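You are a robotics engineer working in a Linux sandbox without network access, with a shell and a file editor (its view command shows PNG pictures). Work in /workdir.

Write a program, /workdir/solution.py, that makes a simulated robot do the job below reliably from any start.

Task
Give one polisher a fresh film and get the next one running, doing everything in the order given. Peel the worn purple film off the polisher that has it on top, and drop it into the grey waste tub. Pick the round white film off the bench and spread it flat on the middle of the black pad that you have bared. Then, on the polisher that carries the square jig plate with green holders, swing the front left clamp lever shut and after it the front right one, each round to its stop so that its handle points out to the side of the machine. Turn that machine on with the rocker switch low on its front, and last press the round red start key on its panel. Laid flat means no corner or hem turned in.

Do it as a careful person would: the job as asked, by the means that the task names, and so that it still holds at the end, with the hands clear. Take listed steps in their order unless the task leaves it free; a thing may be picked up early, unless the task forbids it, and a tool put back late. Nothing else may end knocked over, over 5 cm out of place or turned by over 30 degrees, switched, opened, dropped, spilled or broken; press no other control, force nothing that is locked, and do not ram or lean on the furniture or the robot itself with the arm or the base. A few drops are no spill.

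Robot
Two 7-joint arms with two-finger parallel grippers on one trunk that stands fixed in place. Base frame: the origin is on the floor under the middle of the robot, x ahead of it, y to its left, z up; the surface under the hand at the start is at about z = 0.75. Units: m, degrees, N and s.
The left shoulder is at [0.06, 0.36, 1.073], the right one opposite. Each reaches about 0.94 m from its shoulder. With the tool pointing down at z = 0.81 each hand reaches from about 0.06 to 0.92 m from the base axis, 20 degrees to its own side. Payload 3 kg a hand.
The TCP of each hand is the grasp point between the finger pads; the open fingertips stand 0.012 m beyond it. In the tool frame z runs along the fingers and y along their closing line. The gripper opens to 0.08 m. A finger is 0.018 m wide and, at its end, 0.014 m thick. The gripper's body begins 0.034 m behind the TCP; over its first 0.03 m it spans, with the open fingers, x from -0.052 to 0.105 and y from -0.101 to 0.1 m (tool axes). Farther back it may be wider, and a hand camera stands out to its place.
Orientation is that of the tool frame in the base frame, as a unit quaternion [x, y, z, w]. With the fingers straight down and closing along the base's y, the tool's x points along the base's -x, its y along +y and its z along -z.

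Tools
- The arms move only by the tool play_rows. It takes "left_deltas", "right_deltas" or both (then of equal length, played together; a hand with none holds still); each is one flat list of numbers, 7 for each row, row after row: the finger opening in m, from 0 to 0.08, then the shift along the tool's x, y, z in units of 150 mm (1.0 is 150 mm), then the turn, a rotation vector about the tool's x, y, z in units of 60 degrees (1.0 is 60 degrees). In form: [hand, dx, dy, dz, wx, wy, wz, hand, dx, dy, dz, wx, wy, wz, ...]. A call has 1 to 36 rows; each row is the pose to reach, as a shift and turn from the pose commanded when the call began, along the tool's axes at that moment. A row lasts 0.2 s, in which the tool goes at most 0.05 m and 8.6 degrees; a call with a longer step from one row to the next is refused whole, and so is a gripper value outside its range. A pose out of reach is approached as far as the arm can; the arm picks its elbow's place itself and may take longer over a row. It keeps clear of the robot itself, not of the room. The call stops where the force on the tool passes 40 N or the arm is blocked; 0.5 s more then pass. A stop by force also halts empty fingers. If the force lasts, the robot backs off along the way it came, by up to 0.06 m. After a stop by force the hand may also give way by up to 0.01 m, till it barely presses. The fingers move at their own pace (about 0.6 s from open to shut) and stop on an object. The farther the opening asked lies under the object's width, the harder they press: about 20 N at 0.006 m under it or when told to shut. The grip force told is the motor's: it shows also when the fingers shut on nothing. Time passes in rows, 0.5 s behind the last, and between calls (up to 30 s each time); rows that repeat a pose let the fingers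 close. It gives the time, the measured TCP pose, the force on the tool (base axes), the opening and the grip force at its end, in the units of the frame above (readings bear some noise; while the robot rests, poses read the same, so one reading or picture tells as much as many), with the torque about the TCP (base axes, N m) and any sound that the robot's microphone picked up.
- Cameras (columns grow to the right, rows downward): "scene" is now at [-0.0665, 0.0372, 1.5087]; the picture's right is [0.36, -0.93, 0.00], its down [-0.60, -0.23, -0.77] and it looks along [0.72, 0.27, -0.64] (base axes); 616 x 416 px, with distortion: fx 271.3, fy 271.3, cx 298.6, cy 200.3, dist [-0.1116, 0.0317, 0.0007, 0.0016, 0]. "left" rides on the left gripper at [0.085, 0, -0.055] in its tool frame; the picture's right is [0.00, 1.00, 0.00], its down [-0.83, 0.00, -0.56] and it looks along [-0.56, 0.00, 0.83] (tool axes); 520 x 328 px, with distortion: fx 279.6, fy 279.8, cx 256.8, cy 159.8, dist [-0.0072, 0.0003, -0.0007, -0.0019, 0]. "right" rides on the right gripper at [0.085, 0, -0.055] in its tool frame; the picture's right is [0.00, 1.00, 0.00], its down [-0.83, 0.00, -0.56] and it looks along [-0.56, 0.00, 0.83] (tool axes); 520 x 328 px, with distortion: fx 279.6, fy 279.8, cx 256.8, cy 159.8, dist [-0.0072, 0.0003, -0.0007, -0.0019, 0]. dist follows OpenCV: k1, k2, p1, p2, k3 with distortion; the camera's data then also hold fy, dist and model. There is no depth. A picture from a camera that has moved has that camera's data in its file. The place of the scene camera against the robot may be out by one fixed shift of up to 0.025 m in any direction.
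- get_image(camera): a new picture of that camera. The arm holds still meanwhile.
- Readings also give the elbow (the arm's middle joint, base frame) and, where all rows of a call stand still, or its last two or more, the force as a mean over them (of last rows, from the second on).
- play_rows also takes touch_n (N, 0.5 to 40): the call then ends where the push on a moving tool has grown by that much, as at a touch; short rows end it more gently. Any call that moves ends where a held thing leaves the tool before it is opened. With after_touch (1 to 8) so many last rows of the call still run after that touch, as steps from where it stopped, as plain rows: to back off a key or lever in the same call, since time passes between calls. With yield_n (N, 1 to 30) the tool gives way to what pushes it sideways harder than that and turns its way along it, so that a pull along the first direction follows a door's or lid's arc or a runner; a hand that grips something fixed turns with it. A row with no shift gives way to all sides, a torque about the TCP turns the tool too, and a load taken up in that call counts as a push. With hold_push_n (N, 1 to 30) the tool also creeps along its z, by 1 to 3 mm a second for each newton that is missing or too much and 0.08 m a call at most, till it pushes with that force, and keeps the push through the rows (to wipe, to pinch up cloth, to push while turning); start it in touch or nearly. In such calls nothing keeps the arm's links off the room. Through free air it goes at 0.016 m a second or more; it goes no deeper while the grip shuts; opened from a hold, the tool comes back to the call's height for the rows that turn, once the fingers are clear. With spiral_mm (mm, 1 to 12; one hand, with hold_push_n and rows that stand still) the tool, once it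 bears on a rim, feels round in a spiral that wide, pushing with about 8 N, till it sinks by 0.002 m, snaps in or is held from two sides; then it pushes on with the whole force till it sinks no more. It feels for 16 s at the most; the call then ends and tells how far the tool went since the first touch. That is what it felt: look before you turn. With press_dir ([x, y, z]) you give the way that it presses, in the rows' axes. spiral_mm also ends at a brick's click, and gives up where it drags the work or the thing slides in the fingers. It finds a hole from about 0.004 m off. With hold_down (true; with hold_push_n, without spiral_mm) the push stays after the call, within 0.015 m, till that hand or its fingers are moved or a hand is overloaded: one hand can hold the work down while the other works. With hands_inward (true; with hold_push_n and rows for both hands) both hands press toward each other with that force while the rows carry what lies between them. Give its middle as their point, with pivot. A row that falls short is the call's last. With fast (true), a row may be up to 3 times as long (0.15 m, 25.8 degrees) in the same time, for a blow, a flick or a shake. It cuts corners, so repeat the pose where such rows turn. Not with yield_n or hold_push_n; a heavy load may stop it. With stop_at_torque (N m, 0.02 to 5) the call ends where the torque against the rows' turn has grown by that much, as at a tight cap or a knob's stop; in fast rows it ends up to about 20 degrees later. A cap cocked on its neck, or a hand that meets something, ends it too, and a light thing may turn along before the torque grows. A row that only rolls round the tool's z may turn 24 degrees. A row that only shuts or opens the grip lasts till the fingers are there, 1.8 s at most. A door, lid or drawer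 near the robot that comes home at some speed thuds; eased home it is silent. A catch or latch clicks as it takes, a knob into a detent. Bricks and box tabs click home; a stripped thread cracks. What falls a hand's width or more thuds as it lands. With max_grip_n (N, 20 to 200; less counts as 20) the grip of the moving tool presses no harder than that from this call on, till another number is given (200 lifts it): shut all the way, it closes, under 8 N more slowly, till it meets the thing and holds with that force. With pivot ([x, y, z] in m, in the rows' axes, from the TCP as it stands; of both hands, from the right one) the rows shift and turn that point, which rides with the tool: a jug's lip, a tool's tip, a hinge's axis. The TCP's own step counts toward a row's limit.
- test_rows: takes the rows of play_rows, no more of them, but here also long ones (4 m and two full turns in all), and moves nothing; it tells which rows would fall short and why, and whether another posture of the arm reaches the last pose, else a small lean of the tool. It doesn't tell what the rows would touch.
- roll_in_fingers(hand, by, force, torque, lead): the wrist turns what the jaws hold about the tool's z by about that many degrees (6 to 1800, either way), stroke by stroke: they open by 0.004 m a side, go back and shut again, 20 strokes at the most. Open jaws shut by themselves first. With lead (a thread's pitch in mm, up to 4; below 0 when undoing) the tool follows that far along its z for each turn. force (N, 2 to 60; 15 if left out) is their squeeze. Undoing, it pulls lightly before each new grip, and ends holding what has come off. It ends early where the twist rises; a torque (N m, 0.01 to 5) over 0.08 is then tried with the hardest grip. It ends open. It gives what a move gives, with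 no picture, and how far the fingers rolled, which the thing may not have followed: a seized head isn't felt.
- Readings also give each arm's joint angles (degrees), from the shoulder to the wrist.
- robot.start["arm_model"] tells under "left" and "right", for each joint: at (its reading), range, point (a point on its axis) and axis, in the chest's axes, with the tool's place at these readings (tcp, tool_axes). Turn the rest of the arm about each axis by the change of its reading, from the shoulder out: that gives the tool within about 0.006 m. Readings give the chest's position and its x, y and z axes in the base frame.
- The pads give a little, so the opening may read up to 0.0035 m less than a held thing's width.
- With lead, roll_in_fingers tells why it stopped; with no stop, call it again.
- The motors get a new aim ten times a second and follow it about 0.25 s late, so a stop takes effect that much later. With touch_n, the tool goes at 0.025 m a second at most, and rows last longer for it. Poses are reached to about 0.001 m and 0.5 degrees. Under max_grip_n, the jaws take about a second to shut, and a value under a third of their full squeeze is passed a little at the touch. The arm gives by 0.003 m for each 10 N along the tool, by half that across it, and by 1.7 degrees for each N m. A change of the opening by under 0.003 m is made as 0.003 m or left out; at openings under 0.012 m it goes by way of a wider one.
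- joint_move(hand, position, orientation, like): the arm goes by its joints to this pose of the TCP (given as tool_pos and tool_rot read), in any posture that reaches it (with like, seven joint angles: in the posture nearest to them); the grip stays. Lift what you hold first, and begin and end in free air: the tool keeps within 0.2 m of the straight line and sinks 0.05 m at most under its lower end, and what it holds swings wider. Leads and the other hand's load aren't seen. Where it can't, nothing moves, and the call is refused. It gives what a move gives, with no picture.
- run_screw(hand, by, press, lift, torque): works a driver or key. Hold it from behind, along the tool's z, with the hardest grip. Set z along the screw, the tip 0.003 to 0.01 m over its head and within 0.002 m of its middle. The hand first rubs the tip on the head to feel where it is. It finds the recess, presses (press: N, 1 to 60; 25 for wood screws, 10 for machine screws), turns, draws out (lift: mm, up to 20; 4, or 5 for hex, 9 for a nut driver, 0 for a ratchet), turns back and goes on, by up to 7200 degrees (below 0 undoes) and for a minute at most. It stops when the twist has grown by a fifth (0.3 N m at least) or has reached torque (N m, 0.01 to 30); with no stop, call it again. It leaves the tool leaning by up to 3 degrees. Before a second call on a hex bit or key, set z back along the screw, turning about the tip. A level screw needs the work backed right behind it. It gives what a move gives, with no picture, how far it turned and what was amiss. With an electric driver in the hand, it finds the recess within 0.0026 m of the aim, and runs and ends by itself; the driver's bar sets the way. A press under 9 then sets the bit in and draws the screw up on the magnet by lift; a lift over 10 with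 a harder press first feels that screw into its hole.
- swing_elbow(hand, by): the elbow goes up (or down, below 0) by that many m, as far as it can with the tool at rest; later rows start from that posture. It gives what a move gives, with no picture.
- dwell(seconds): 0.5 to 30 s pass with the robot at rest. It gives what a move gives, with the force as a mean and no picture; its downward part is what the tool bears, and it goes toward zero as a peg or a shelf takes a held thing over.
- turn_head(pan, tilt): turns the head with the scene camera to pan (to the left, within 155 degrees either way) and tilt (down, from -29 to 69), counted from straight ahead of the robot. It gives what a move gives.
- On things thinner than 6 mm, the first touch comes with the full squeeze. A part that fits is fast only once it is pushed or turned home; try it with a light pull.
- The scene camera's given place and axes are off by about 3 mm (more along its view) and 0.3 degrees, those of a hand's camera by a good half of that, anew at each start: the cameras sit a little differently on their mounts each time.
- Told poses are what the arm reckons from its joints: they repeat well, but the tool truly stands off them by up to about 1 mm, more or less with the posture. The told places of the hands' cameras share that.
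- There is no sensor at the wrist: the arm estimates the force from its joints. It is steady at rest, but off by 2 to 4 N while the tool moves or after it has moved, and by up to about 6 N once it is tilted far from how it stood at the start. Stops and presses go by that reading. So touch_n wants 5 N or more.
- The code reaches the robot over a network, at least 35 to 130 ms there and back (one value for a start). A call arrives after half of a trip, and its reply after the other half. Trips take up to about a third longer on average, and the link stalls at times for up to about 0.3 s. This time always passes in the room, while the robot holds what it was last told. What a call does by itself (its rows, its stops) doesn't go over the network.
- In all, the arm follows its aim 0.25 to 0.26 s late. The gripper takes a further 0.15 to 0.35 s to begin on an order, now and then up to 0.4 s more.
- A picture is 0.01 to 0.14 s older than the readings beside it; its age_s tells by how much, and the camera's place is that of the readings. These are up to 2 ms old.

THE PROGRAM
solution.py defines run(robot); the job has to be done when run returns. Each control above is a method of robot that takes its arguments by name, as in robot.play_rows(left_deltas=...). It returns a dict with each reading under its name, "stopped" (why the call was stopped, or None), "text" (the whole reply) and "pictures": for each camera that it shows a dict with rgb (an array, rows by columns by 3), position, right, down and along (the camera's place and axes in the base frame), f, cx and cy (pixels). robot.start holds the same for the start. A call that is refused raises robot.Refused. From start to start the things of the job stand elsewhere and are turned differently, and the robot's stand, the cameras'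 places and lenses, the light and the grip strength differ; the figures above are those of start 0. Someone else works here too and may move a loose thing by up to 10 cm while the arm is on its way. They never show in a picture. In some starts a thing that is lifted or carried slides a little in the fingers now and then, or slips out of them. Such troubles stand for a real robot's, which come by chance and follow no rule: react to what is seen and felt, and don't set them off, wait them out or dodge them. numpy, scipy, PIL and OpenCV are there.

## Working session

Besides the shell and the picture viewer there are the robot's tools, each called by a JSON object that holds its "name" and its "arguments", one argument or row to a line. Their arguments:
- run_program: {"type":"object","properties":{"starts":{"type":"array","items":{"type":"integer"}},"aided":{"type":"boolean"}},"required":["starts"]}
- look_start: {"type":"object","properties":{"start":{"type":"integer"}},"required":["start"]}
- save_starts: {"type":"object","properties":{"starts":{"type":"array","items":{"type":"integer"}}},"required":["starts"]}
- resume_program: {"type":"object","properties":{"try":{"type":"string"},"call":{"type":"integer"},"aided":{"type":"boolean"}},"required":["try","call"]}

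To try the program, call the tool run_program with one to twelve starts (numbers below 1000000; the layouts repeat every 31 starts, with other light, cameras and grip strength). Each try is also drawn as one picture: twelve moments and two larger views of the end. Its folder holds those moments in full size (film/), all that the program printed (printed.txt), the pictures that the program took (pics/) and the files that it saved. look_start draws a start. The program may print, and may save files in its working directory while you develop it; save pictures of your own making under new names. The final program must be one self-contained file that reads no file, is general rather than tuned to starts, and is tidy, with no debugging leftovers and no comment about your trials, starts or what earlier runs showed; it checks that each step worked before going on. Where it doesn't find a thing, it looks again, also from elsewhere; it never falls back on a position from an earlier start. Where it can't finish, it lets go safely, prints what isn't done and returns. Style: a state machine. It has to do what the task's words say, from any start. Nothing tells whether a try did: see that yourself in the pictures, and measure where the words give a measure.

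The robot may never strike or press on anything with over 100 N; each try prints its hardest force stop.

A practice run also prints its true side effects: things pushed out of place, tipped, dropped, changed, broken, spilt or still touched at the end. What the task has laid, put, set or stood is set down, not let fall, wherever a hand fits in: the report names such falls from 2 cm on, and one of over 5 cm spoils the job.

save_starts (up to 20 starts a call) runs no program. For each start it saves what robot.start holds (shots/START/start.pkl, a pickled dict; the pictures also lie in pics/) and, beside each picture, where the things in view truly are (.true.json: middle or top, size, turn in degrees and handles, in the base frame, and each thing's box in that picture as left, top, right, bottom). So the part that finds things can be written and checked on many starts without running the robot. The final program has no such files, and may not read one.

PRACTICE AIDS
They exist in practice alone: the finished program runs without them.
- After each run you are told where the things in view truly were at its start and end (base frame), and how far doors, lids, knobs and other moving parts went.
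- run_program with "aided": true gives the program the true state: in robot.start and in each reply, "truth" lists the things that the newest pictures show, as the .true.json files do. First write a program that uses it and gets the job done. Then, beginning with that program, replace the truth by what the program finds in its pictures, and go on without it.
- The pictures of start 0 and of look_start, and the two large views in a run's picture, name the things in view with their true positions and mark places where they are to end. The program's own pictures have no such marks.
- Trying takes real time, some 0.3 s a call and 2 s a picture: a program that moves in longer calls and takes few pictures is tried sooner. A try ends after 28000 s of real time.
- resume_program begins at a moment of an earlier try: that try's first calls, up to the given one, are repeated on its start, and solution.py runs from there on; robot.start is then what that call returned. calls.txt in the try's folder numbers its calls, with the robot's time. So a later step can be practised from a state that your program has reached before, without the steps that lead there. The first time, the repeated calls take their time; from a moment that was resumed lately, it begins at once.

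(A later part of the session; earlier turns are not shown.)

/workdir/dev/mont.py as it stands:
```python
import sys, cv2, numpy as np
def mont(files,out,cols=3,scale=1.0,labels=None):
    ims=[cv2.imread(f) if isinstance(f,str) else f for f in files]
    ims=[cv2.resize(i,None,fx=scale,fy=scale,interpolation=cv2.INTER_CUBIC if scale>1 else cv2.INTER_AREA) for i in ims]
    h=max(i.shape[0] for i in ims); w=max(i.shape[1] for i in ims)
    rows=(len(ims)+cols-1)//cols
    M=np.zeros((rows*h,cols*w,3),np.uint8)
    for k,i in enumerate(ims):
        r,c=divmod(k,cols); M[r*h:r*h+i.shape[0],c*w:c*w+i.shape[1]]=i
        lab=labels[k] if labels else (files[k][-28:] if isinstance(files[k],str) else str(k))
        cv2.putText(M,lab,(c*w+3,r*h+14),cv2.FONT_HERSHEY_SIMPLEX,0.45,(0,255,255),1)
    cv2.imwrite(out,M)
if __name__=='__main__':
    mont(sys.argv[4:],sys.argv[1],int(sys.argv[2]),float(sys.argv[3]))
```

```bash
cd /workdir && for s in 44 51; do echo == $s; awk '/STATE (pick|lay|peel)/{p=1} /STATE (find|centre|dump)/{p=0} p' runs/030_start$s/log.txt | grep -v 'image\|swing' | sed 's/ q \[[^]]*\]//; s/F \[[^,]*,[^,]*, /Fz[/; s/  */ /g' | awk '/STATE/ || /FIT/ || ($6+0<0.795) || ($6+0>1.02 && $6+0<1.07) {print}' | cut -c1-130; done
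```

```text
== 44
STATE peel t=9
 7 l n4 [0.7152, 0.4678, 1.0692] Fz[0.4] g 0.0801 film [0.712, 0.469, 1.019] top 1.019 c [0, 0, 0, 0] o 1.00
 8 l n4 [0.7144, 0.4677, 1.0426] Fz[-0.3] g 0.0801 film [0.712, 0.469, 1.019] top 1.019 c [0, 0, 0, 0] o 1.00
 9 l n6 [0.715, 0.4675, 1.0321] Fz[7.1] g 0.0801 film [0.712, 0.469, 1.019] top 1.019 c [0, 0, 0, 0] o 1.00
 10 l n1 [0.7155, 0.4675, 1.0323] Fz[1.0] g 0.0383 STOP stopped in row 1 (left hand): the held thing left the tool; the comman fil
 11 l n1 [0.7154, 0.4676, 1.0331] Fz[2.1] g 0.0018 film [0.713, 0.468, 1.029] top 1.050 c [-10, -9, -10, -9] o 0.50
 12 l n5 [0.7161, 0.4677, 1.0671] Fz[0.2] g 0.0018 film [0.714, 0.467, 1.058] top 1.084 c [-17, -14, -17, -16] o 0.36
STATE pick t=47
 31 l n2 [0.4412, 0.4892, 0.7835] Fz[-0.3] g 0.009 film [0.44, 0.45, 0.75] top 0.750 c [0, 0, 0, 0] o 1.00
 33 l n2 [0.4412, 0.4896, 0.7735] Fz[0.6] g 0.009 film [0.44, 0.45, 0.75] top 0.750 c [0, 0, 0, 0] o 1.00
 34 l n6 [0.4411, 0.4898, 0.7633] Fz[3.9] g 0.009 film [0.44, 0.45, 0.75] top 0.750 c [0, 0, 0, 0] o 1.00
 35 l n12 [0.4422, 0.5291, 0.7631] Fz[7.9] g 0.009 film [0.441, 0.489, 0.75] top 0.750 c [0, 0, 0, 0] o 1.00
 36 l n4 [0.4417, 0.5292, 0.7866] Fz[-0.3] g 0.009 film [0.44, 0.489, 0.75] top 0.750 c [0, 0, 0, 0] o 1.00
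STATE pick t=69
 FIT FILM [0.4436 0.4883 0.75 0. ] match 0.99 err [ 3.6 -0.7]
 44 l n2 [0.444, 0.4882, 0.7831] Fz[0.5] g 0.0801 film [0.44, 0.489, 0.75] top 0.750 c [0, 0, 0, 0] o 1.00
 46 l n3 [0.4431, 0.4888, 0.7735] Fz[-0.1] g 0.0801 film [0.44, 0.489, 0.75] top 0.750 c [0, 0, 0, 0] o 1.00
 47 l n6 [0.4443, 0.4884, 0.7631] Fz[3.9] g 0.0801 film [0.44, 0.489, 0.75] top 0.750 c [0, 0, 0, 0] o 1.00
 48 l n1 [0.444, 0.4885, 0.7633] Fz[5.8] g 0.0678 film [0.44, 0.49, 0.754] top 0.768 c [-4, -4, 4, -4] o 0.99
 49 l n1 [0.4443, 0.4885, 0.7632] Fz[5.0] g 0.0521 film [0.44, 0.485, 0.756] top 0.770 c [-6, -6, -5, -6] o 0.91
 50 l n1 [0.444, 0.4883, 0.7674] Fz[0.4] g 0.0378 film [0.44, 0.485, 0.75] top 0.750 c [0, 0, 0, 0] o 1.00
 51 l n3 [0.4437, 0.4887, 0.7894] Fz[1.0] g 0.0378 film [0.44, 0.485, 0.75] top 0.750 c [0, 0, 0, 0] o 1.00
 FIT FILM [0.4428 0.4835 0.75 0. ] match 0.79 err [ 2.8 -1.5]
 53 l n1 [0.4439, 0.4883, 0.7897] Fz[0.8] g 0.057 film [0.44, 0.485, 0.75] top 0.750 c [0, 0, 0, 0] o 1.00
 54 l n1 [0.4439, 0.4883, 0.7897] Fz[1.0] g 0.0799 film [0.44, 0.485, 0.75] top 0.750 c [0, 0, 0, 0] o 1.00
STATE pick t=94
 FIT FILM [0.4426 0.4837 0.75 0. ] match 0.98 err [ 2.6 -1.3]
 62 l n2 [0.4426, 0.4845, 0.7831] Fz[1.1] g 0.0799 film [0.44, 0.485, 0.75] top 0.750 c [0, 0, 0, 0] o 1.00
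 64 l n2 [0.4425, 0.4839, 0.7728] Fz[0.7] g 0.0799 film [0.44, 0.485, 0.75] top 0.750 c [0, 0, 0, 0] o 1.00
 65 l n6 [0.4422, 0.4839, 0.7634] Fz[3.5] g 0.0801 film [0.44, 0.485, 0.75] top 0.750 c [0, 0, 0, 0] o 1.00
 66 l n1 [0.4422, 0.4834, 0.7634] Fz[3.5] g 0.0673 film [0.44, 0.491, 0.75] top 0.750 c [0, 0, 0, 0] o 1.00
 67 l n1 [0.4427, 0.4838, 0.7634] Fz[4.7] g 0.0537 film [0.44, 0.498, 0.75] top 0.751 c [0, 0, 0, 0] o 1.00
 68 l n1 [0.4425, 0.4838, 0.7685] Fz[0.9] g 0.0376 film [0.44, 0.498, 0.75] top 0.751 c [0, 0, 0, 0] o 1.00
 69 l n3 [0.4424, 0.4837, 0.7903] Fz[0.5] g 0.0376 film [0.44, 0.498, 0.75] top 0.751 c [0, 0, 0, 0] o 1.00
 FIT FILM [0.4434 0.4979 0.75 0. ] match 0.91 err [ 3.4 -0.1]
 71 l n1 [0.4422, 0.4837, 0.7903] Fz[0.5] g 0.0568 film [0.44, 0.498, 0.75] top 0.751 c [0, 0, 0, 0] o 1.00
 72 l n1 [0.4422, 0.4837, 0.7903] Fz[0.6] g 0.0796 film [0.44, 0.498, 0.75] top 0.751 c [0, 0, 0, 0] o 1.00
STATE pick t=119
 FIT FILM [0.4435 0.497 0.75 0. ] match 0.99 err [ 3.5 -1. ]
 80 l n2 [0.4428, 0.4971, 0.7825] Fz[1.2] g 0.0796 film [0.44, 0.498, 0.75] top 0.751 c [0, 0, 0, 0] o 1.00
 82 l n3 [0.4429, 0.4975, 0.7729] Fz[1.3] g 0.0796 film [0.44, 0.498, 0.75] top 0.751 c [0, 0, 0, 0] o 1.00
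 83 l n6 [0.4437, 0.4967, 0.7634] Fz[6.0] g 0.0796 film [0.44, 0.498, 0.75] top 0.750 c [0, 0, 0, 0] o 1.00
 84 l n1 [0.4438, 0.497, 0.7634] Fz[7.2] g 0.0675 film [0.441, 0.499, 0.754] top 0.772 c [9, -3, 0, -4] o 0.96
 85 l n1 [0.4435, 0.4973, 0.7634] Fz[7.1] g 0.0539 film [0.442, 0.5, 0.756] top 0.781 c [10, -6, 0, -6] o 0.83
 86 l n1 [0.4437, 0.497, 0.7675] Fz[1.3] g 0.0378 film [0.443, 0.489, 0.752] top 0.760 c [-1, -1, 0, 0] o 1.00
 87 l n3 [0.4435, 0.497, 0.7898] Fz[1.2] g 0.0378 film [0.443, 0.489, 0.752] top 0.760 c [-1, -1, 0, 0] o 1.00
 FIT FILM [0.4455 0.4875 0.75 0. ] match 0.74 err [ 2.5 -1.5]
 89 l n1 [0.4435, 0.497, 0.7896] Fz[1.4] g 0.0568 film [0.443, 0.489, 0.752] top 0.760 c [-1, -1, 0, 0] o 1.00
 90 l n1 [0.4435, 0.497, 0.7896] Fz[1.3] g 0.0799 film [0.443, 0.489, 0.752] top 0.760 c [-1, -1, 0, 0] o 1.00
STATE pick t=144
 FIT FILM [0.446 0.4878 0.75 0. ] match 0.79 err [ 3. -1.2]
 98 l n2 [0.4461, 0.4878, 0.7829] Fz[2.2] g 0.0799 film [0.443, 0.489, 0.752] top 0.760 c [-1, -1, 0, 0] o 1.00
 100 l n3 [0.4457, 0.488, 0.7733] Fz[0.7] g 0.0799 film [0.443, 0.489, 0.752] top 0.760 c [-1, -1, 0, 0] o 1.00
 101 l n6 [0.4461, 0.489, 0.7632] Fz[7.7] g 0.0796 film [0.443, 0.489, 0.752] top 0.759 c [0, -1, 0, -1] o 1.00
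 102 l n1 [0.4464, 0.4886, 0.7633] Fz[7.0] g 0.068 film [0.443, 0.489, 0.757] top 0.771 c [-7, -7, -7, -7] o 0.97
 103 l n1 [0.4462, 0.4888, 0.7634] Fz[6.1] g 0.0546 film [0.443, 0.49, 0.76] top 0.777 c [-9, -10, -10, -10] o 0.83
 104 l n1 [0.4462, 0.4883, 0.7666] Fz[1.1] g 0.0376 film [0.442, 0.486, 0.763] top 0.787 c [-13, -13, -13, -13] o 0.75
 105 l n3 [0.4459, 0.4883, 0.7888] Fz[0.8] g 0.0376 film [0.441, 0.482, 0.775] top 0.814 c [-22, -23, 4, 8] o 0.78
 FIT FILM [0.4409 0.4671 0.75 0. ] match 0.15 err [ -0.1 -14.9]
STATE lay t=160
 111 l n8 [0.7133, 0.4681, 1.0573] Fz[0.5] g 0.0376 film [0.445, 0.48, 0.753] top 0.758 c [3, -3, 4, -3] o 1.00
 112 l n1 [0.7133, 0.4681, 1.0573] Fz[0.5] g 0.0565 film [0.445, 0.48, 0.753] top 0.758 c [3, -3, 4, -3] o 1.00
 113 l n1 [0.7133, 0.4681, 1.0573] Fz[0.4] g 0.0796 film [0.445, 0.48, 0.753] top 0.758 c [3, -3, 4, -3] o 1.00
STATE pick t=181
 FIT FILM [0.4487 0.4789 0.75 0. ] match 0.76 err [ 3.7 -1.1]
 123 l n2 [0.4482, 0.4783, 0.7833] Fz[1.0] g 0.0796 film [0.445, 0.48, 0.753] top 0.758 c [3, -3, 4, -3] o 1.00
 125 l n3 [0.4484, 0.4795, 0.7726] Fz[1.5] g 0.0796 film [0.445, 0.48, 0.753] top 0.758 c [3, -3, 4, -3] o 1.00
 126 l n6 [0.4486, 0.4787, 0.7632] Fz[6.4] g 0.0796 film [0.445, 0.48, 0.752] top 0.757 c [1, -2, 1, -2] o 1.00
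 127 l n1 [0.4488, 0.479, 0.7632] Fz[7.3] g 0.0667 film [0.445, 0.481, 0.757] top 0.771 c [-7, -7, -6, -5] o 0.96
 128 l n1 [0.4489, 0.479, 0.7633] Fz[7.3] g 0.0539 film [0.445, 0.48, 0.76] top 0.778 c [-10, -10, -9, -8] o 0.82
 129 l n1 [0.4485, 0.4791, 0.7675] Fz[0.7] g 0.0383 film [0.445, 0.481, 0.767] top 0.789 c [-16, -17, -9, -17] o 0.69
 130 l n3 [0.4484, 0.4791, 0.7891] Fz[0.9] g 0.0383 film [0.447, 0.478, 0.783] top 0.809 c [-6, -25, -6, -9] o 0.69
 FIT FILM [0.4632 0.4556 0.75 0. ] match 0.21 err [ 16.2 -22.4]
STATE lay t=197
 136 l n8 [0.714, 0.4683, 1.0574] Fz[0.9] g 0.0383 film [0.712, 0.467, 1.049] top 1.074 c [-5, -24, -2, -12] o 0.71
 137 l n1 [0.7139, 0.4683, 1.0574] Fz[1.1] g 0.0572 film [0.713, 0.46, 1.022] top 1.029 c [1, -3, 5, -3] o 1.00
 138 l n1 [0.7139, 0.4683, 1.0574] Fz[1.1] g 0.0801 film [0.713, 0.46, 1.022] top 1.028 c [1, -3, 5, -3] o 1.00
== 51
STATE peel t=10
 8 l n4 [0.7133, 0.3709, 1.0687] Fz[-0.9] g 0.0799 film [0.712, 0.369, 1.019] top 1.019 c [0, 0, 0, 0] o 1.00
 9 l n4 [0.7133, 0.3704, 1.0422] Fz[-1.4] g 0.0799 film [0.712, 0.369, 1.019] top 1.019 c [0, 0, 0, 0] o 1.00
 10 l n6 [0.7145, 0.3695, 1.0324] Fz[6.3] g 0.0799 film [0.712, 0.369, 1.019] top 1.019 c [0, 0, 0, 0] o 1.00
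 11 l n1 [0.7149, 0.3694, 1.0324] Fz[7.1] g 0.0403 film [0.713, 0.371, 1.019] top 1.021 c [0, 0, 0, 0] o 1.00
 12 l n1 [0.7143, 0.3696, 1.0324] Fz[4.5] g 0.0007 film [0.712, 0.375, 1.019] top 1.019 c [0, 0, 0, 0] o 1.00
 13 l n5 [0.7142, 0.3697, 1.063] Fz[-1.1] g 0.0004 film [0.712, 0.375, 1.019] top 1.019 c [0, 0, 0, 0] o 1.00
STATE peel t=43
 26 l n4 [0.7136, 0.3763, 1.0685] Fz[-0.3] g 0.0799 film [0.712, 0.375, 1.019] top 1.019 c [0, 0, 0, 0] o 1.00
 27 l n4 [0.7144, 0.3762, 1.0424] Fz[-1.4] g 0.0799 film [0.712, 0.375, 1.019] top 1.019 c [0, 0, 0, 0] o 1.00
 28 l n6 [0.7139, 0.376, 1.0324] Fz[5.4] g 0.0799 film [0.713, 0.375, 1.019] top 1.019 c [0, 0, 0, 0] o 1.00
 29 l n3 [0.7144, 0.3759, 1.0324] Fz[7.3] g 0.0799 film [0.713, 0.375, 1.019] top 1.019 c [0, 0, 0, 0] o 1.00
 30 l n1 [0.714, 0.3755, 1.0324] Fz[8.5] g 0.0385 film [0.713, 0.375, 1.02] top 1.026 c [-1, -1, -1, -1] o 1.00
 31 l n1 [0.7141, 0.3756, 1.0325] Fz[9.4] g 0.0019 film [0.713, 0.375, 1.025] top 1.046 c [-5, 4, -6, 3] o 0.68
 32 l n5 [0.7134, 0.3762, 1.0623] Fz[0.7] g 0.0019 film [0.712, 0.376, 1.046] top 1.071 c [-16, -13, -18, -15] o 0.54
STATE pick t=78
 49 l n2 [0.4413, 0.3702, 0.7828] Fz[-0.2] g 0.01 film [0.44, 0.35, 0.75] top 0.750 c [0, 0, 0, 0] o 1.00
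 51 l n3 [0.441, 0.3712, 0.7732] Fz[-0.3] g 0.01 film [0.44, 0.35, 0.75] top 0.750 c [0, 0, 0, 0] o 1.00
 52 l n6 [0.4413, 0.3703, 0.7632] Fz[3.3] g 0.01 film [0.44, 0.35, 0.75] top 0.750 c [0, 0, 0, 0] o 1.00
 53 l n5 [0.4514, 0.3797, 0.7632] Fz[2.8] g 0.01 film [0.45, 0.359, 0.75] top 0.750 c [0, 0, 0, 0] o 1.00
 54 l n4 [0.4513, 0.3799, 0.7874] Fz[2.0] g 0.01 film [0.45, 0.359, 0.75] top 0.750 c [0, 0, 0, 0] o 1.00
STATE pick t=97
 FIT FILM [0.4516 0.361 0.75 0. ] match 0.97 err [1.6 2. ]
 62 l n2 [0.4509, 0.3606, 0.7819] Fz[-0.1] g 0.0795 film [0.45, 0.359, 0.75] top 0.750 c [0, 0, 0, 0] o 1.00
 64 l n2 [0.4511, 0.362, 0.7729] Fz[0.2] g 0.0795 film [0.45, 0.359, 0.75] top 0.750 c [0, 0, 0, 0] o 1.00
 65 l n6 [0.452, 0.361, 0.7631] Fz[-1.3] g 0.0795 film [0.451, 0.359, 0.75] top 0.750 c [0, 0, 0, 0] o 1.00
 66 l n3 [0.452, 0.3612, 0.763] Fz[3.2] g 0.0795 film [0.451, 0.359, 0.75] top 0.750 c [0, 0, 0, 0] o 1.00
 67 l n1 [0.4517, 0.3612, 0.7631] Fz[2.6] g 0.0673 film [0.45, 0.36, 0.754] top 0.762 c [7, -4, -4, 6] o 0.99
 68 l n1 [0.4519, 0.3613, 0.7631] Fz[2.6] g 0.0533 film [0.451, 0.36, 0.756] top 0.766 c [9, -6, -6, 9] o 0.85
 69 l n1 [0.4511, 0.3607, 0.7672] Fz[0.1] g 0.0381 film [0.451, 0.367, 0.752] top 0.756 c [3, -1, -2, 0] o 1.00
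 70 l n3 [0.4515, 0.361, 0.7892] Fz[-1.9] g 0.0381 film [0.451, 0.367, 0.752] top 0.756 c [3, -1, -2, 0] o 1.00
 FIT FILM [0.4527 0.3684 0.75 0. ] match 0.81 err [1.7 1.4]
 72 l n1 [0.4515, 0.3611, 0.7891] Fz[-1.7] g 0.057 film [0.451, 0.367, 0.752] top 0.756 c [3, -1, -2, 0] o 1.00
 73 l n1 [0.4515, 0.361, 0.7891] Fz[-1.7] g 0.0799 film [0.451, 0.367, 0.752] top 0.756 c [3, -1, -2, 0] o 1.00
STATE pick t=122
 FIT FILM [0.453 0.3685 0.75 0. ] match 0.99 err [2. 1.5]
 81 l n2 [0.4531, 0.3687, 0.7836] Fz[-1.5] g 0.0799 film [0.451, 0.367, 0.752] top 0.756 c [3, -1, -2, 0] o 1.00
 83 l n3 [0.4525, 0.3689, 0.773] Fz[0.0] g 0.0799 film [0.451, 0.367, 0.752] top 0.756 c [3, -1, -2, 0] o 1.00
 84 l n6 [0.4538, 0.3683, 0.763] Fz[3.1] g 0.0799 film [0.451, 0.367, 0.751] top 0.755 c [3, 0, -1, 1] o 1.00
 85 l n1 [0.4532, 0.3686, 0.7629] Fz[1.4] g 0.0673 film [0.45, 0.367, 0.757] top 0.771 c [-7, -7, -7, -7] o 0.97
 86 l n1 [0.4536, 0.3685, 0.7632] Fz[2.0] g 0.0522 film [0.451, 0.367, 0.761] top 0.780 c [-11, -11, -11, -11] o 0.82
 87 l n1 [0.4536, 0.3687, 0.7679] Fz[-1.8] g 0.0366 film [0.45, 0.367, 0.768] top 0.791 c [-18, -17, -17, -13] o 0.65
 88 l n3 [0.4535, 0.3682, 0.7903] Fz[-2.6] g 0.0363 film [0.45, 0.367, 0.788] top 0.814 c [-18, -21, -12, -6] o 0.57
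 FIT FILM [0.4551 0.3421 0.75 0. ] match 0.20 err [ 5.1 -24.9]
STATE lay t=138
 94 l n8 [0.7129, 0.3709, 1.0572] Fz[0.1] g 0.0363 film [0.708, 0.369, 1.053] top 1.075 c [-14, -21, -10, -14] o 0.59
 95 l n1 [0.7129, 0.3709, 1.0572] Fz[0.0] g 0.0573 film [0.708, 0.358, 1.02] top 1.025 c [5, -1, -1, -1] o 1.00
 96 l n1 [0.7129, 0.3709, 1.0572] Fz[0.1] g 0.0799 film [0.708, 0.358, 1.02] top 1.025 c [5, -1, -1, -1] o 1.00
```

```bash
cd /workdir && python3 -c "import mujoco" 2>&1; for s in 54 42; do grep -n "image left" runs/030_start$s/log.txt | awk '{print $2}' | tr '\n' ' '; echo; ls runs/030_start$s/pics/*left.png | xargs -n1 basename | tr '\n' ' '; echo; done; cat dev/e9.py | head -50
```

```text
3 6 16 18 24 26 29 38 48 56 79 86 
000_left.png 003_left.png 007_left.png 020_left.png 023_left.png 030_left.png 033_left.png 036_left.png 048_left.png 060_left.png 070_left.png 100_left.png 108_left.png 
3 6 17 19 25 27 39 42 51 61 64 67 76 82 85 94 104 127 134 
000_left.png 004_left.png 007_left.png 022_left.png 025_left.png 032_left.png 035_left.png 050_left.png 054_left.png 065_left.png 078_left.png 081_left.png 085_left.png 096_left.png 103_left.png 106_left.png 117_left.png 129_left.png 156_left.png 164_left.png 
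def quat(R): return [float(x) for x in Rot.from_matrix(R).as_quat()]
def jm(b,h,p,R,like):
    return b.note(b.r.joint_move(hand=h, position=[float(x) for x in p], orientation=quat(R), like=[float(x) for x in like]))
def near(b,name,p):
    c=b.things(name)
    return min(c,key=lambda t:np.linalg.norm(V(*t['centre'])-p)) if c else None
def lever(b,M,name,side,a0,a1):
    piv=M+Rz(-0.9)@V(-0.094,0.094*side,0); s=np.sign(a1-a0)
    def at(a,back=0.0,z=1.056):
        yaw=np.clip(a-180,-25,60); u=Rz(a-0.9)@V(1,0,0); t=Rz(a-0.9)@V(0,s,0); R=Rz(yaw-0.9)@DOWN
        sup=0.009*abs(R[:,0]@t)+0.015*abs(R[:,1]@t)
        p=piv+0.042*u-(0.009+sup+back)*t; p[2]=z
        return p,R
    b.move('right',*at(a0,0.008,1.12),grip=0.0,hold=2); b.pic('right')
    b.move('right',*at(a0,0.008),step=0.015,hold=1); b.show('right','down'); b.pic('right')
    for k,(u,v) in enumerate([(0,0.3),(0.3,0.6),(0.6,0.9)]):
        b.path('right',[at(a0+(a1-a0)*f) for f in np.linspace(u,v,5)]); b.show('right','arc'); b.pic('right'); print(near(b,name,piv))
    r=b.path('right',[at(a1+s*f) for f in np.linspace(-10,15,6)],touch_n=10); b.show('right','stop'); print(r['text']); b.pic('right'); print(near(b,name,piv))
    b.path('right',[at(a1,0.006),at(a1,0.006,1.12)],step=0.02); b.pic('right'); print(near(b,name,piv))
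def run(robot):
    b=Bot(robot)
    seat=V(*b.things('first polisher pad seat')[0]['top']); M=seat+V(-0.001,-0.4915,0); M[2]=0
    b.move('left',V(0.45,0.5,1.25),DOWN)
    lever(b,M,'front left clamp lever',1,225,110)
    lever(b,M,'front right clamp lever',-1,163.5,278.5)
    b.move('right',V(0.42,-0.36,1.13),DOWN,grip=0.08)
    R=Rz(20)@Ry(-35)@DOWN
    jm(b,'right',V(0.47,-0.36,0.95),R,[-70,65,67,145,-138,45,85]); b.show('right','jm'); b.pic('scene'); b.pic('right')
    for lean in (25,35,45,60):
        R=Rz(20)@Ry(-lean)@DOWN
        b.move('right',V(0.54,-0.36,0.86),R,hold=1)
        b.move('right',V(0.54,-0.36,0.755),R,touch_n=6,step=0.01); b.show('right','bench lean %d'%lean)
        b.move('right',V(0.54,-0.36,0.86),R)
    R=Rz(20)@Ry(-35)@DOWN; tip=R@V(-0.009,0.047,0.012)
    rk=M+Rz(-0.9)@V(-0.175,-0.088,0.787); key=M+Rz(-0.9)@V(-0.151,-0.0545,0.87)
    b.move('right',rk+V(-0.04,0,0.02)-tip,R,hold=1); b.show('right','pre'); b.pic('right')
    b.move('right',rk+V(-0.015,0,0)-tip,R,hold=1); b.show('right','pre'); b.pic('right'); b.pic('scene')
    r=b.move('right',rk+V(0.012,0,0)-tip,R,touch_n=8,step=0.005); b.show('right','rocker'); print(r['text'], b.pose('right')[0]+tip-M); b.pic('right'); print(near(b,'mains switch',rk))
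    b.move('right',rk+V(-0.04,0,0.0)-tip,R); b.pic('right')
    ax=V(0.905,-0.014,-0.426)
    b.move('right',key-0.03*ax-tip,R,hold=1); b.pic('right')
    r=b.move('right',key+0.01*ax-tip,R,touch_n=6,step=0.005); b.show('right','key'); print(r['text'], b.pose('right')[0]+tip-M); b.pic('right'); print(near(b,'start key',key))
    b.move('right',key-0.04*ax-tip,R); b.pic('right')
    print(b.note(robot.dwell(seconds=1))['text'])
    b.move('right',key+V(-0.08,0,0.2)-tip,R); b.pic('right'); b.pic('scene')
```

```bash
cd /workdir && python3 dev/mont.py dev/m1.png 3 1.0 runs/030_start54/pics/036_left.png runs/030_start54/pics/048_left.png runs/030_start42/pics/065_left.png runs/030_start42/pics/096_left.png runs/030_start42/pics/117_left.png runs/030_start42/pics/129_left.png
```

```text
(no output)
```

View /workdir/dev/m1.png

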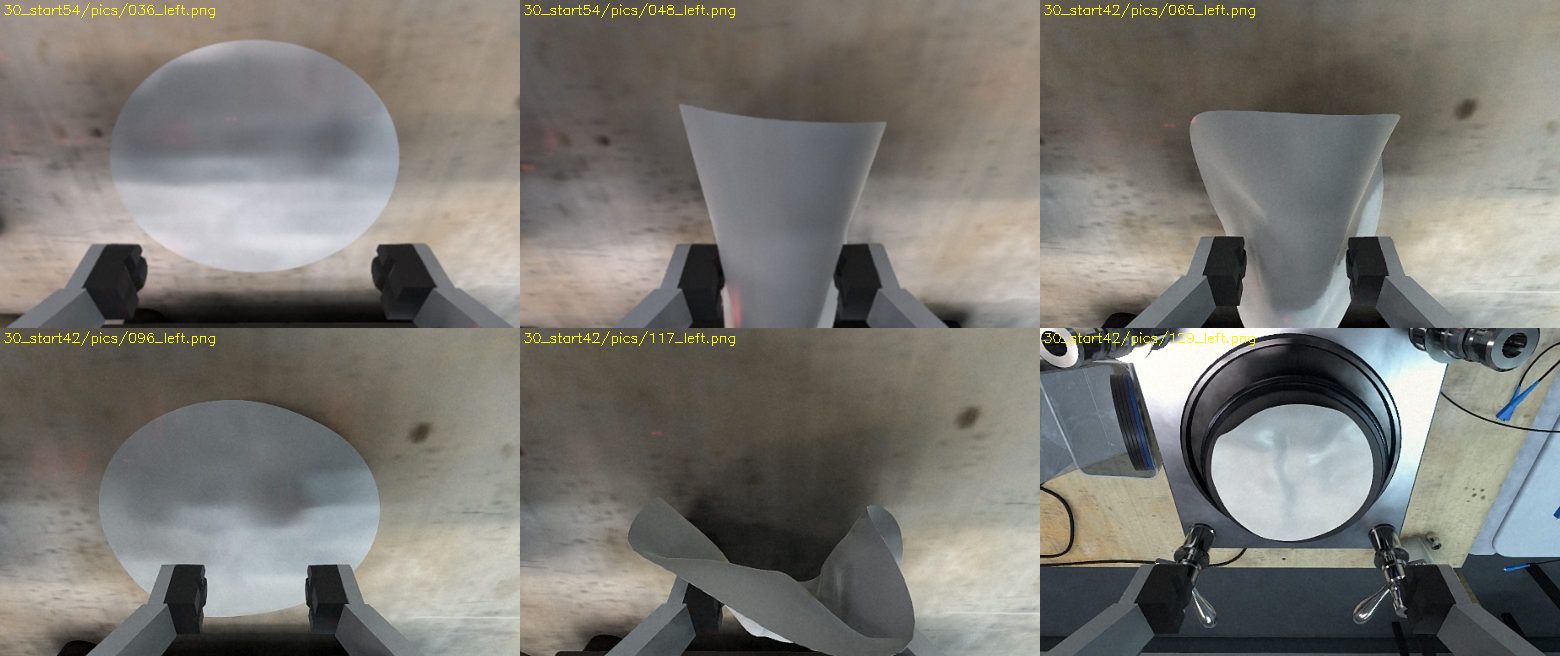

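```bash
cd /workdir && ls runs | head -30 | tr '\n' ' '; for e in 2 3 4 5 6; do echo "--- e$e"; cat dev/e$e.py | cut -c1-220; done; for r in runs/00[2-6]*; do echo "== $r"; cat $r/printed.txt | cut -c1-170 | tail -22; done
```

```text
003_start0 004_start0 005_start0 006_start0 007_start0 007_start1 007_start4 007_start6 007_start7 007_start9 008_start12 009_start12 010_start12 011_start6 012_start0 012_start2 012_start22 013_start0 013_start1 013_start12 013_start6 014_start0 014_start12 014_start2 014_start5 015_start0 015_start13 015_start22 015_start5 016_start22 --- e2
def films(b, tag):
    for t in b.things('polishing film'):
        print('   ', tag, {k: t[k] for k in t if k not in ('name','box','corners')})
def run(robot):
    b = Bot(robot)
    seat = V(0.762, 0.419, 1.019)
    # right hand as side camera
    p, R = look_pose(seat+V(0,0,0.03), 0.30, pitch=-38, yaw=75); b.path('right', [(V(0.6,0.05,1.25),R),(p, R)]); b.show('right')
    b.move('left', seat+V(0,0,0.06), DOWN, grip=0.04); b.show('left')
    b.move('left', seat+V(0,0,0.02), DOWN, step=0.02); b.show('left')
    rep=b.move('left', seat+V(0,0,0.0), DOWN, step=0.004, touch_n=6); b.show('left'); print(rep['text'])
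    b.pic('left'); b.pic('right')
    rep=b.move('left', None, None, grip=0.04, hold=3, hold_push_n=8); b.show('left')
    rep=b.move('left', None, None, grip=0.0, hold=6, hold_push_n=8); b.show('left'); print(rep['text'])
    b.pic('left'); b.pic('right'); films(b,'pinched')
    b.move('left', seat+V(0,0,0.04), DOWN, step=0.006); b.show('left')
    b.pic('left'); b.pic('right'); films(b,'up')
    b.move('left', seat+V(0,0,0.12), DOWN, step=0.012); b.show('left')
    b.pic('left'); b.pic('right'); films(b,'up2')
    b.move('left', seat+V(0,0,0.016), DOWN, step=0.012); b.show('left')
    b.pic('left'); b.pic('right'); films(b,'down')
    b.move('left', None, None, grip=0.04, hold=4); b.show('left')
    b.pic('left'); b.pic('right'); films(b,'open')
    b.move('left', seat+V(-0.03,0,0.11), DOWN, step=0.02); b.show('left')
    b.pic('left'); b.pic('right'); films(b,'end')
--- e3
def films(b, tag, near):
    for t in b.things('polishing film'):
        if np.linalg.norm(V(*t['centre'])[:2]-near[:2])<0.15:
            print('   ', tag, t['centre'], 'top', t['top_z'], t['own_corners'], t['lies_open'])
def pinch(b, c, off, gap, F, yaw=0, tag=''):
    R = Rz(yaw) @ DOWN
    p = c + V(off[0], off[1], 0)
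    b.move('left', p+V(0,0,0.04), R, grip=gap, hold=2)
    b.move('left', p+V(0,0,0.016), R, step=0.012)
    b.move('left', None, None, hold=6, hold_push_n=F)
    b.show('left', tag+' pressed')
    b.move('left', None, None, grip=0.0, hold=6, hold_push_n=F); b.show('left', tag+' shut')
    films(b, tag, c)
    b.move('left', p+V(0,0,0.035), R, step=0.008)
    b.pic('left'); films(b, tag+' up', c)
    b.move('left', p+V(0,0,0.016), R, step=0.008)
    b.move('left', None, None, grip=gap, hold=3)
    b.move('left', p+V(0,0,0.04), R, step=0.012); films(b, tag+' after', c)
def run(robot):
    b = Bot(robot)
    seat = V(0.762, 0.419, 1.019); w = V(0.49,0.4,0.75)
    b.move('left', seat+V(0,0,0.08), DOWN)
    pinch(b, seat, (0,0), 0.08, 15, tag='P mid 80 15')
    pinch(b, seat, (-0.05,0), 0.05, 15, tag='P edge 50 15')
    pinch(b, seat, (0,0.04), 0.055, 8, tag='P straddle 55 8')
    b.path('left', [(seat+V(0,0,0.1),DOWN),(V(0.47,0.4,1.12),DOWN),(w+V(0,0,0.06),DOWN)])
    pinch(b, w, (0,0), 0.04, 8, tag='W mid 40 8')
    pinch(b, w, (0,0), 0.08, 15, tag='W mid 80 15')
    pinch(b, w, (-0.05,0), 0.05, 15, tag='W edge 50 15')
    pinch(b, w, (0,0.045), 0.06, 8, tag='W straddle 60 8')
--- e4
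def films(b, tag):
    for t in b.things('polishing film'):
        print('   ', tag, t['centre'], 'top', t['top_z'], t['own_corners'], t['lies_open'])
def run(robot):
    b = Bot(robot)
    seat = V(0.762, 0.419, 1.019); w = V(0.49,0.4,0.75)
    b.move('left', w+V(-0.02,0.02,0.1), DOWN, grip=0.08); b.pic('left'); films(b,'a')
    b.path('left', [(V(0.47,0.4,1.12),DOWN),(seat+V(0,0,0.08),DOWN)]); b.pic('left'); films(b,'b')
    p, R = look_pose(seat+V(-0.02,0,0.02), 0.2, pitch=-35); b.path('left', [(seat+V(-0.05,0,0.13),R),(p, R)]); b.pic('left'); films(b,'b')
    b.note(robot.dwell(seconds=20)); b.pic('left'); films(b,'c')
--- e5
def film(b, near):
    return min(b.things('polishing film'), key=lambda t: np.linalg.norm(V(*t['centre'])-near))
def films(b, tag, near):
    t = film(b, near)
    print('   ', tag, t['centre'], 'top', t['top_z'], t['own_corners'], t['lies_open'])
def pinch(b, c, inside, gap, F, yaw, shut, tag=''):
    R = Rz(yaw) @ DOWN
    p = c + V(0,0,0) + (V(-1,0,0) if yaw == 0 and inside[0]=='t' else V(0,1,0))*(0.0635-inside[1])
    b.move('left', p+V(0,0,0.04), R, grip=gap, hold=2)
    b.move('left', p+V(0,0,0.016), R, step=0.012)
    b.move('left', None, None, hold=6, hold_push_n=F)
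    b.show('left', tag+' pressed')
    b.move('left', None, None, grip=shut, hold=2, hold_push_n=F); b.show('left', tag+' shut')
    films(b, tag, c)
    b.pic('left')
    b.move('left', p+V(0,0,0.06), R, step=0.008)
    b.pic('left'); films(b, tag+' up', c); b.show('left')
    b.move('left', p+V(0,0,0.02), R, step=0.008)
    b.move('left', None, None, grip=0.04, hold=3)
    b.move('left', p+V(0,0,0.05), R, step=0.012)
    b.move('left', c+V(0,0,0.08), DOWN, grip=0.08, hold=5); b.pic('left'); films(b, tag+' after', c)
VAR = {0:(('t',0.008),0.02,8,0,0.0), 1:(('t',0.005),0.03,8,0,0.0), 4:(('r',0.0045),0.015,8,0,0.0), 6:(('r',0.0085),0.023,8,0,0.0), 7:(('t',0.012),0.04,8,0,0.008), 9:(('t',0.0635),0.05,12,0,0.008)}
def run(robot):
    b = Bot(robot)
    v = VAR[start_id(robot)]; print(v)
    fs = sorted([V(*t['centre']) for t in b.things('polishing film')], key=lambda p: p[2]); w, seat = fs[0], fs[-1]
    b.path('left', [(V(w[0]-0.02,w[1],1.12),DOWN),(w+V(0,0,0.06),DOWN)])
    pinch(b, w, *v, tag='W')
--- e6
def film(b, near):
    return min(b.things('polishing film'), key=lambda t: np.linalg.norm(V(*t['centre'])-near))
def films(b, tag, near):
    t = film(b, near)
    print('   ', tag, t['centre'], 'top', t['top_z'], [c[2] for c in t['own_corners']], t['lies_open'])
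    return V(*t['centre'])
def pinch(b, c, gap, F, shut, tag=''):
    R = DOWN
    p = c.copy(); p[2]=0.75
    b.move('left', p+V(0,0,0.04), R, grip=gap, hold=2)
    b.move('left', p+V(0,0,0.016), R, step=0.012)
    b.move('left', None, None, hold=6, hold_push_n=F)
    b.move('left', None, None, grip=shut, hold=1, hold_push_n=F); b.show('left', tag+' shut')
    films(b, tag, c)
    b.pic('left')
    b.move('left', p+V(0,0,0.09), R, step=0.008, hold=4)
    b.pic('left'); films(b, tag+' up', c)
    b.move('left', p+V(0,0,0.016), R, step=0.008); films(b, tag+' down', c)
    b.move('left', None, None, grip=0.08, hold=3); films(b, tag+' open', c)
    b.move('left', p+V(0,0,0.08), DOWN, step=0.012, hold=5); b.pic('left'); return films(b, tag+' after', c)
def run(robot):
    b = Bot(robot)
    fs = sorted([V(*t['centre']) for t in b.things('polishing film')], key=lambda p: p[2]); w, seat = fs[0], fs[-1]
    b.path('left', [(V(w[0]-0.04,w[1],1.12),DOWN),(w+V(0,0,0.06),DOWN)])
    for gap, shut in [(0.08,0.04),(0.08,0.03),(0.08,0.022),(0.06,0.016)]:
        w = pinch(b, w, gap, 8, shut, tag='%.3f>%.3f'%(gap,shut))
== runs/003_start0
left_joint angles: [-1.5, 42.9, -2.3, 28.7, 0.9, 125.7, -3.2]
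left_elbow: [0.3351, 0.3698, 1.2491]
left hand out of reach, approached as far as the arm can: row 4 (row 4: the arm is stretched; short by 0.015 m and 2.0 degrees)
right_tool_pos: [0.5124, -0.1355, 1.3405]
right_tool_rot: [0.001, 1.0, 0.0, 0.0]
right_ft_force: [-0.4, 0.0, -0.3]
right_ft_torque: [0.25, 0.02, 0.14]
right_finger_gap: 0.08
right_gripper_force: 0.1
right_joint angles: [21.0, -4.9, 5.0, 84.2, 0.4, 100.7, 26.1]
right_elbow: [0.109, -0.334, 1.3951]
left joints allow a turn about the tool's z of: [210.0, -120.0]
chest position: [-0.0001, -0.0001, 1.073]
chest axes: [[1.0, -0.0001, 0.0], [0.0001, 1.0, 0.0], [0.0, 0.0, 1.0]]
head pan, tilt: [20.8, 39.8]
 t=4.2 left [0.7343, 0.4191, 1.1295] F [-0.1, 0.6, 1.2] T [0.0, -0.06, 0.01] gap 0.08 gf 0.0 stop None q [-2.5, 22.4, -3.1, 79.3, 1.0, 78.5, -5.4]
 t=6.2 left [0.6095, 0.4191, 1.1321] F [1.9, 1.1, 0.0] T [-0.33, 0.27, -0.06] gap 0.08 gf 0.0 stop None q [-1.7, -15.0, -4.4, 139.1, 7.5, 21.0, -12.1]
 t=8.0 right [0.6193, -0.1063, 1.2772] F [-0.1, -1.1, 1.9] T [0.14, -0.01, 0.11] gap 0.08 gf 0.1 stop None q [20.1, 40.0, 5.5, 25.3, 3.7, 129.1, 26.8]
 t=9.9 right [0.6421, -0.0728, 1.1603] F [-0.5, -0.5, 0.4] T [0.26, -0.05, 0.09] gap 0.08 gf 0.0 stop None q [20.4, 16.7, 6.9, 83.3, -1.7, 80.2, 27.3]
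 t=11.9 right [0.5673, -0.073, 1.1299] F [-1.0, 0.4, 0.8] T [0.11, -0.04, -0.05] gap 0.08 gf 0.0 stop None q [21.7, -8.3, 9.7, 129.2, -31.7, 32.3, 54.8]
 t=14.8 right [0.5391, -0.1401, 0.9816] F [-0.8, 0.4, 1.3] T [0.06, -0.11, 0.15] gap 0.08 gf 0.0 stop None q [24.7, 3.1, -0.1, 128.9, 0.4, 48.2, 24.3]
 t=18.7 left [0.4341, 0.4016, 0.9016] F [0.1, 0.0, 1.3] T [-0.15, -0.04, 0.13] gap 0.08 gf 0.0 stop None q [-5.0, -10.5, -1.5, 160.2, -0.8, 30.1, -6.1]
== runs/004_start0
right_elbow: [0.3069, -0.1671, 1.165]
left joints allow a turn about the tool's z of: [220.0, -130.0]
chest position: [-0.0003, -0.0002, 1.073]
chest axes: [[1.0, 0.0, 0.0002], [0.0, 1.0, 0.0001], [-0.0002, -0.0001, 1.0]]
head pan, tilt: [20.8, 39.8]
    pinched {'centre': [0.762, 0.419, 1.019], 'top_z': 1.019, 'own_corners': [[0.717, 0.464, 1.019], [0.717, 0.374, 1.019], [0.807, 0.374, 1.019], [0.807, 0.464, 1.019]],
    pinched {'centre': [0.49, 0.4, 0.75], 'top_z': 0.75, 'own_corners': [[0.445, 0.445, 0.75], [0.445, 0.355, 0.75], [0.535, 0.355, 0.75], [0.535, 0.445, 0.75]], 'lies_op
 t=15.5 left [0.7624, 0.4196, 1.0547] F [0.4, 0.2, -0.7] T [-0.1, -0.07, -0.04] gap 0.0 gf 15.8 stop None q [-2.6, 29.6, -2.9, 79.0, 1.7, 71.7, -5.7]
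    up {'centre': [0.762, 0.419, 1.019], 'top_z': 1.019, 'own_corners': [[0.717, 0.464, 1.019], [0.717, 0.374, 1.019], [0.807, 0.374, 1.019], [0.807, 0.464, 1.019]], 'lie
    up {'centre': [0.49, 0.4, 0.75], 'top_z': 0.75, 'own_corners': [[0.445, 0.445, 0.75], [0.445, 0.355, 0.75], [0.535, 0.355, 0.75], [0.535, 0.445, 0.75]], 'lies_open': 
 t=17.9 left [0.7618, 0.4188, 1.1381] F [0.3, 0.0, 0.7] T [-0.14, -0.05, 0.18] gap 0.0 gf 16.2 stop None q [-2.7, 28.7, -3.0, 68.4, 1.5, 82.7, -5.5]
    up2 {'centre': [0.762, 0.419, 1.019], 'top_z': 1.019, 'own_corners': [[0.717, 0.464, 1.019], [0.717, 0.374, 1.019], [0.807, 0.374, 1.019], [0.807, 0.464, 1.019]], 'li
    up2 {'centre': [0.49, 0.4, 0.75], 'top_z': 0.75, 'own_corners': [[0.445, 0.445, 0.75], [0.445, 0.355, 0.75], [0.535, 0.355, 0.75], [0.535, 0.445, 0.75]], 'lies_open':
 t=20.6 left [0.7619, 0.4195, 1.0364] F [0.5, 0.4, 1.1] T [-0.15, -0.1, 0.17] gap 0.0 gf 15.7 stop None q [-2.5, 29.9, -2.9, 81.5, 1.3, 68.7, -5.5]
    down {'centre': [0.762, 0.419, 1.019], 'top_z': 1.019, 'own_corners': [[0.717, 0.464, 1.019], [0.717, 0.374, 1.019], [0.807, 0.374, 1.019], [0.807, 0.464, 1.019]], 'l
    down {'centre': [0.49, 0.4, 0.75], 'top_z': 0.75, 'own_corners': [[0.445, 0.445, 0.75], [0.445, 0.355, 0.75], [0.535, 0.355, 0.75], [0.535, 0.445, 0.75]], 'lies_open'
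 t=23.1 left [0.7619, 0.4193, 1.036] F [0.3, 0.5, 1.1] T [-0.17, -0.11, 0.17] gap 0.04 gf 0.1 stop None q [-2.5, 29.9, -2.9, 81.5, 1.3, 68.6, -5.5]
    open {'centre': [0.762, 0.419, 1.019], 'top_z': 1.019, 'own_corners': [[0.717, 0.464, 1.019], [0.717, 0.374, 1.019], [0.807, 0.374, 1.019], [0.807, 0.464, 1.019]], 'l
    open {'centre': [0.49, 0.4, 0.75], 'top_z': 0.75, 'own_corners': [[0.445, 0.445, 0.75], [0.445, 0.355, 0.75], [0.535, 0.355, 0.75], [0.535, 0.445, 0.75]], 'lies_open'
 t=24.9 left [0.7317, 0.4187, 1.1287] F [0.4, 1.2, -1.8] T [-0.15, -0.05, 0.14] gap 0.04 gf 0.0 stop None q [-2.4, 21.7, -3.1, 80.5, 0.9, 77.8, -5.5]
    end {'centre': [0.762, 0.419, 1.019], 'top_z': 1.019, 'own_corners': [[0.717, 0.464, 1.019], [0.717, 0.374, 1.019], [0.807, 0.374, 1.019], [0.807, 0.464, 1.019]], 'li
    end {'centre': [0.49, 0.4, 0.75], 'top_z': 0.75, 'own_corners': [[0.445, 0.445, 0.75], [0.445, 0.355, 0.75], [0.535, 0.355, 0.75], [0.535, 0.445, 0.75]], 'lies_open':
== runs/005_start0
    P straddle 55 8 up [0.76, 0.429, 1.033] top 1.067 [[0.717, 0.465, 1.052], [0.715, 0.391, 1.025], [0.803, 0.387, 1.024], [0.797, 0.467, 1.051]] 0.8
    P straddle 55 8 after [0.761, 0.406, 1.026] top 1.05 [[0.716, 0.447, 1.03], [0.719, 0.362, 1.029], [0.807, 0.365, 1.026], [0.799, 0.451, 1.027]] 0.94
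W mid 40 8 pressed t=63.6 left [0.4903, 0.3998, 0.7632] F [-0.1, 0.7, 7.8] T [-0.13, 0.18, 0.03] gap 0.0396 gf 0.0 stop None q [-3.1, 22.3, -1.5, 147.7, 3.2, 9.8, -7.5]
W mid 40 8 shut t=70.4 left [0.4904, 0.4, 0.7634] F [0.8, 1.6, 7.8] T [-0.13, -0.03, 0.15] gap 0.0032 gf 3.3 stop None q [-2.6, 22.3, -2.0, 147.8, 2.8, 9.8, -7.1]
    W mid 40 8 [0.491, 0.399, 0.756] top 0.778 [[0.446, 0.425, 0.75], [0.447, 0.373, 0.751], [0.535, 0.373, 0.753], [0.535, 0.427, 0.75]] 0.68
    W mid 40 8 up [0.49, 0.399, 0.767] top 0.793 [[0.446, 0.425, 0.759], [0.445, 0.379, 0.753], [0.533, 0.381, 0.75], [0.534, 0.418, 0.75]] 0.62
    W mid 40 8 after [0.488, 0.4, 0.758] top 0.78 [[0.445, 0.445, 0.753], [0.446, 0.357, 0.763], [0.532, 0.356, 0.763], [0.534, 0.442, 0.76]] 0.99
W mid 80 15 pressed t=80.3 left [0.4906, 0.3999, 0.7633] F [0.4, 1.1, 9.3] T [0.0, -0.05, -0.08] gap 0.0794 gf 0.1 stop None q [-3.3, 22.4, -1.3, 147.7, 3.2, 9.7, -7.9]
W mid 80 15 shut t=87.1 left [0.4916, 0.4005, 0.7632] F [1.3, -1.0, 14.3] T [0.07, 0.02, 0.02] gap 0.0022 gf 5.1 stop None q [-3.7, 22.5, -1.1, 147.7, 3.2, 9.3, -8.2]
    W mid 80 15 [0.493, 0.398, 0.767] top 0.793 [[0.452, 0.41, 0.762], [0.476, 0.382, 0.751], [0.534, 0.392, 0.75], [0.534, 0.408, 0.75]] 0.35
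    W mid 80 15 up [0.488, 0.398, 0.781] top 0.806 [[0.446, 0.409, 0.772], [0.455, 0.375, 0.769], [0.53, 0.392, 0.763], [0.527, 0.417, 0.766]] 0.34
    W mid 80 15 after [0.482, 0.41, 0.775] top 0.807 [[0.442, 0.436, 0.755], [0.453, 0.372, 0.768], [0.524, 0.38, 0.788], [0.526, 0.438, 0.764]] 0.63
W edge 50 15 pressed t=97.6 left [0.4401, 0.4001, 0.7632] F [-2.3, -1.3, 14.8] T [0.34, 0.17, 0.31] gap 0.0497 gf 0.3 stop None q [-3.0, 18.9, -2.0, 156.5, 3.6, 4.4, -8.1
W edge 50 15 shut t=102.4 left [0.4409, 0.4002, 0.7632] F [-4.5, -0.3, 20.8] T [0.09, -0.06, 0.12] gap 0.0018 gf 20.6 stop None q [-3.9, 18.9, -1.2, 156.3, 3.8, 4.7, -8.6
    W edge 50 15 [0.477, 0.401, 0.778] top 0.82 [[0.444, 0.413, 0.75], [0.446, 0.4, 0.753], [0.511, 0.37, 0.793], [0.525, 0.419, 0.774]] 0.33
    W edge 50 15 up [0.475, 0.403, 0.794] top 0.834 [[0.443, 0.407, 0.756], [0.445, 0.4, 0.77], [0.511, 0.374, 0.81], [0.518, 0.432, 0.79]] 0.33
    W edge 50 15 after [0.49, 0.415, 0.764] top 0.782 [[0.439, 0.435, 0.76], [0.459, 0.371, 0.756], [0.542, 0.39, 0.761], [0.518, 0.465, 0.759]] 0.82
W straddle 60 8 pressed t=112.6 left [0.4901, 0.4451, 0.7636] F [-0.3, 0.7, 7.0] T [-0.16, 0.07, -0.11] gap 0.0601 gf 0.7 stop None q [-8.2, 22.8, -2.2, 146.5, 3.8, 10.7,
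W straddle 60 8 shut t=117.5 left [0.4907, 0.4448, 0.7635] F [-0.1, 1.7, 8.0] T [0.0, -0.14, 0.06] gap 0.002 gf 19.8 stop None q [-8.6, 22.8, -1.7, 146.5, 4.1, 10.6, -14.
    W straddle 60 8 [0.499, 0.441, 0.759] top 0.784 [[0.458, 0.459, 0.77], [0.467, 0.411, 0.763], [0.548, 0.42, 0.764], [0.525, 0.473, 0.75]] 0.53
    W straddle 60 8 up [0.497, 0.441, 0.774] top 0.8 [[0.456, 0.458, 0.788], [0.478, 0.411, 0.781], [0.538, 0.416, 0.784], [0.521, 0.475, 0.761]] 0.51
    W straddle 60 8 after [0.499, 0.428, 0.764] top 0.792 [[0.466, 0.456, 0.792], [0.466, 0.392, 0.771], [0.542, 0.392, 0.76], [0.528, 0.47, 0.753]] 0.67
== runs/006_start0
    a [0.761, 0.406, 1.026] top 1.05 [[0.716, 0.447, 1.03], [0.719, 0.362, 1.029], [0.807, 0.365, 1.026], [0.799, 0.451, 1.027]] 0.94
    a [0.495, 0.429, 0.764] top 0.787 [[0.456, 0.458, 0.779], [0.461, 0.394, 0.764], [0.536, 0.393, 0.775], [0.527, 0.47, 0.757]] 0.69
    b [0.761, 0.406, 1.026] top 1.05 [[0.716, 0.447, 1.03], [0.719, 0.362, 1.029], [0.807, 0.365, 1.026], [0.799, 0.451, 1.027]] 0.94
    b [0.495, 0.429, 0.764] top 0.787 [[0.456, 0.458, 0.779], [0.461, 0.394, 0.764], [0.537, 0.393, 0.775], [0.527, 0.47, 0.757]] 0.69
    b [0.761, 0.406, 1.026] top 1.05 [[0.716, 0.447, 1.03], [0.719, 0.362, 1.029], [0.807, 0.365, 1.026], [0.799, 0.451, 1.027]] 0.94
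    b [0.495, 0.429, 0.764] top 0.787 [[0.456, 0.458, 0.779], [0.461, 0.394, 0.764], [0.537, 0.393, 0.775], [0.527, 0.47, 0.757]] 0.69
    c [0.761, 0.406, 1.026] top 1.05 [[0.716, 0.447, 1.03], [0.719, 0.362, 1.029], [0.807, 0.365, 1.026], [0.799, 0.451, 1.027]] 0.94
    c [0.495, 0.429, 0.764] top 0.787 [[0.456, 0.458, 0.779], [0.461, 0.394, 0.764], [0.537, 0.393, 0.775], [0.527, 0.47, 0.757]] 0.69
```

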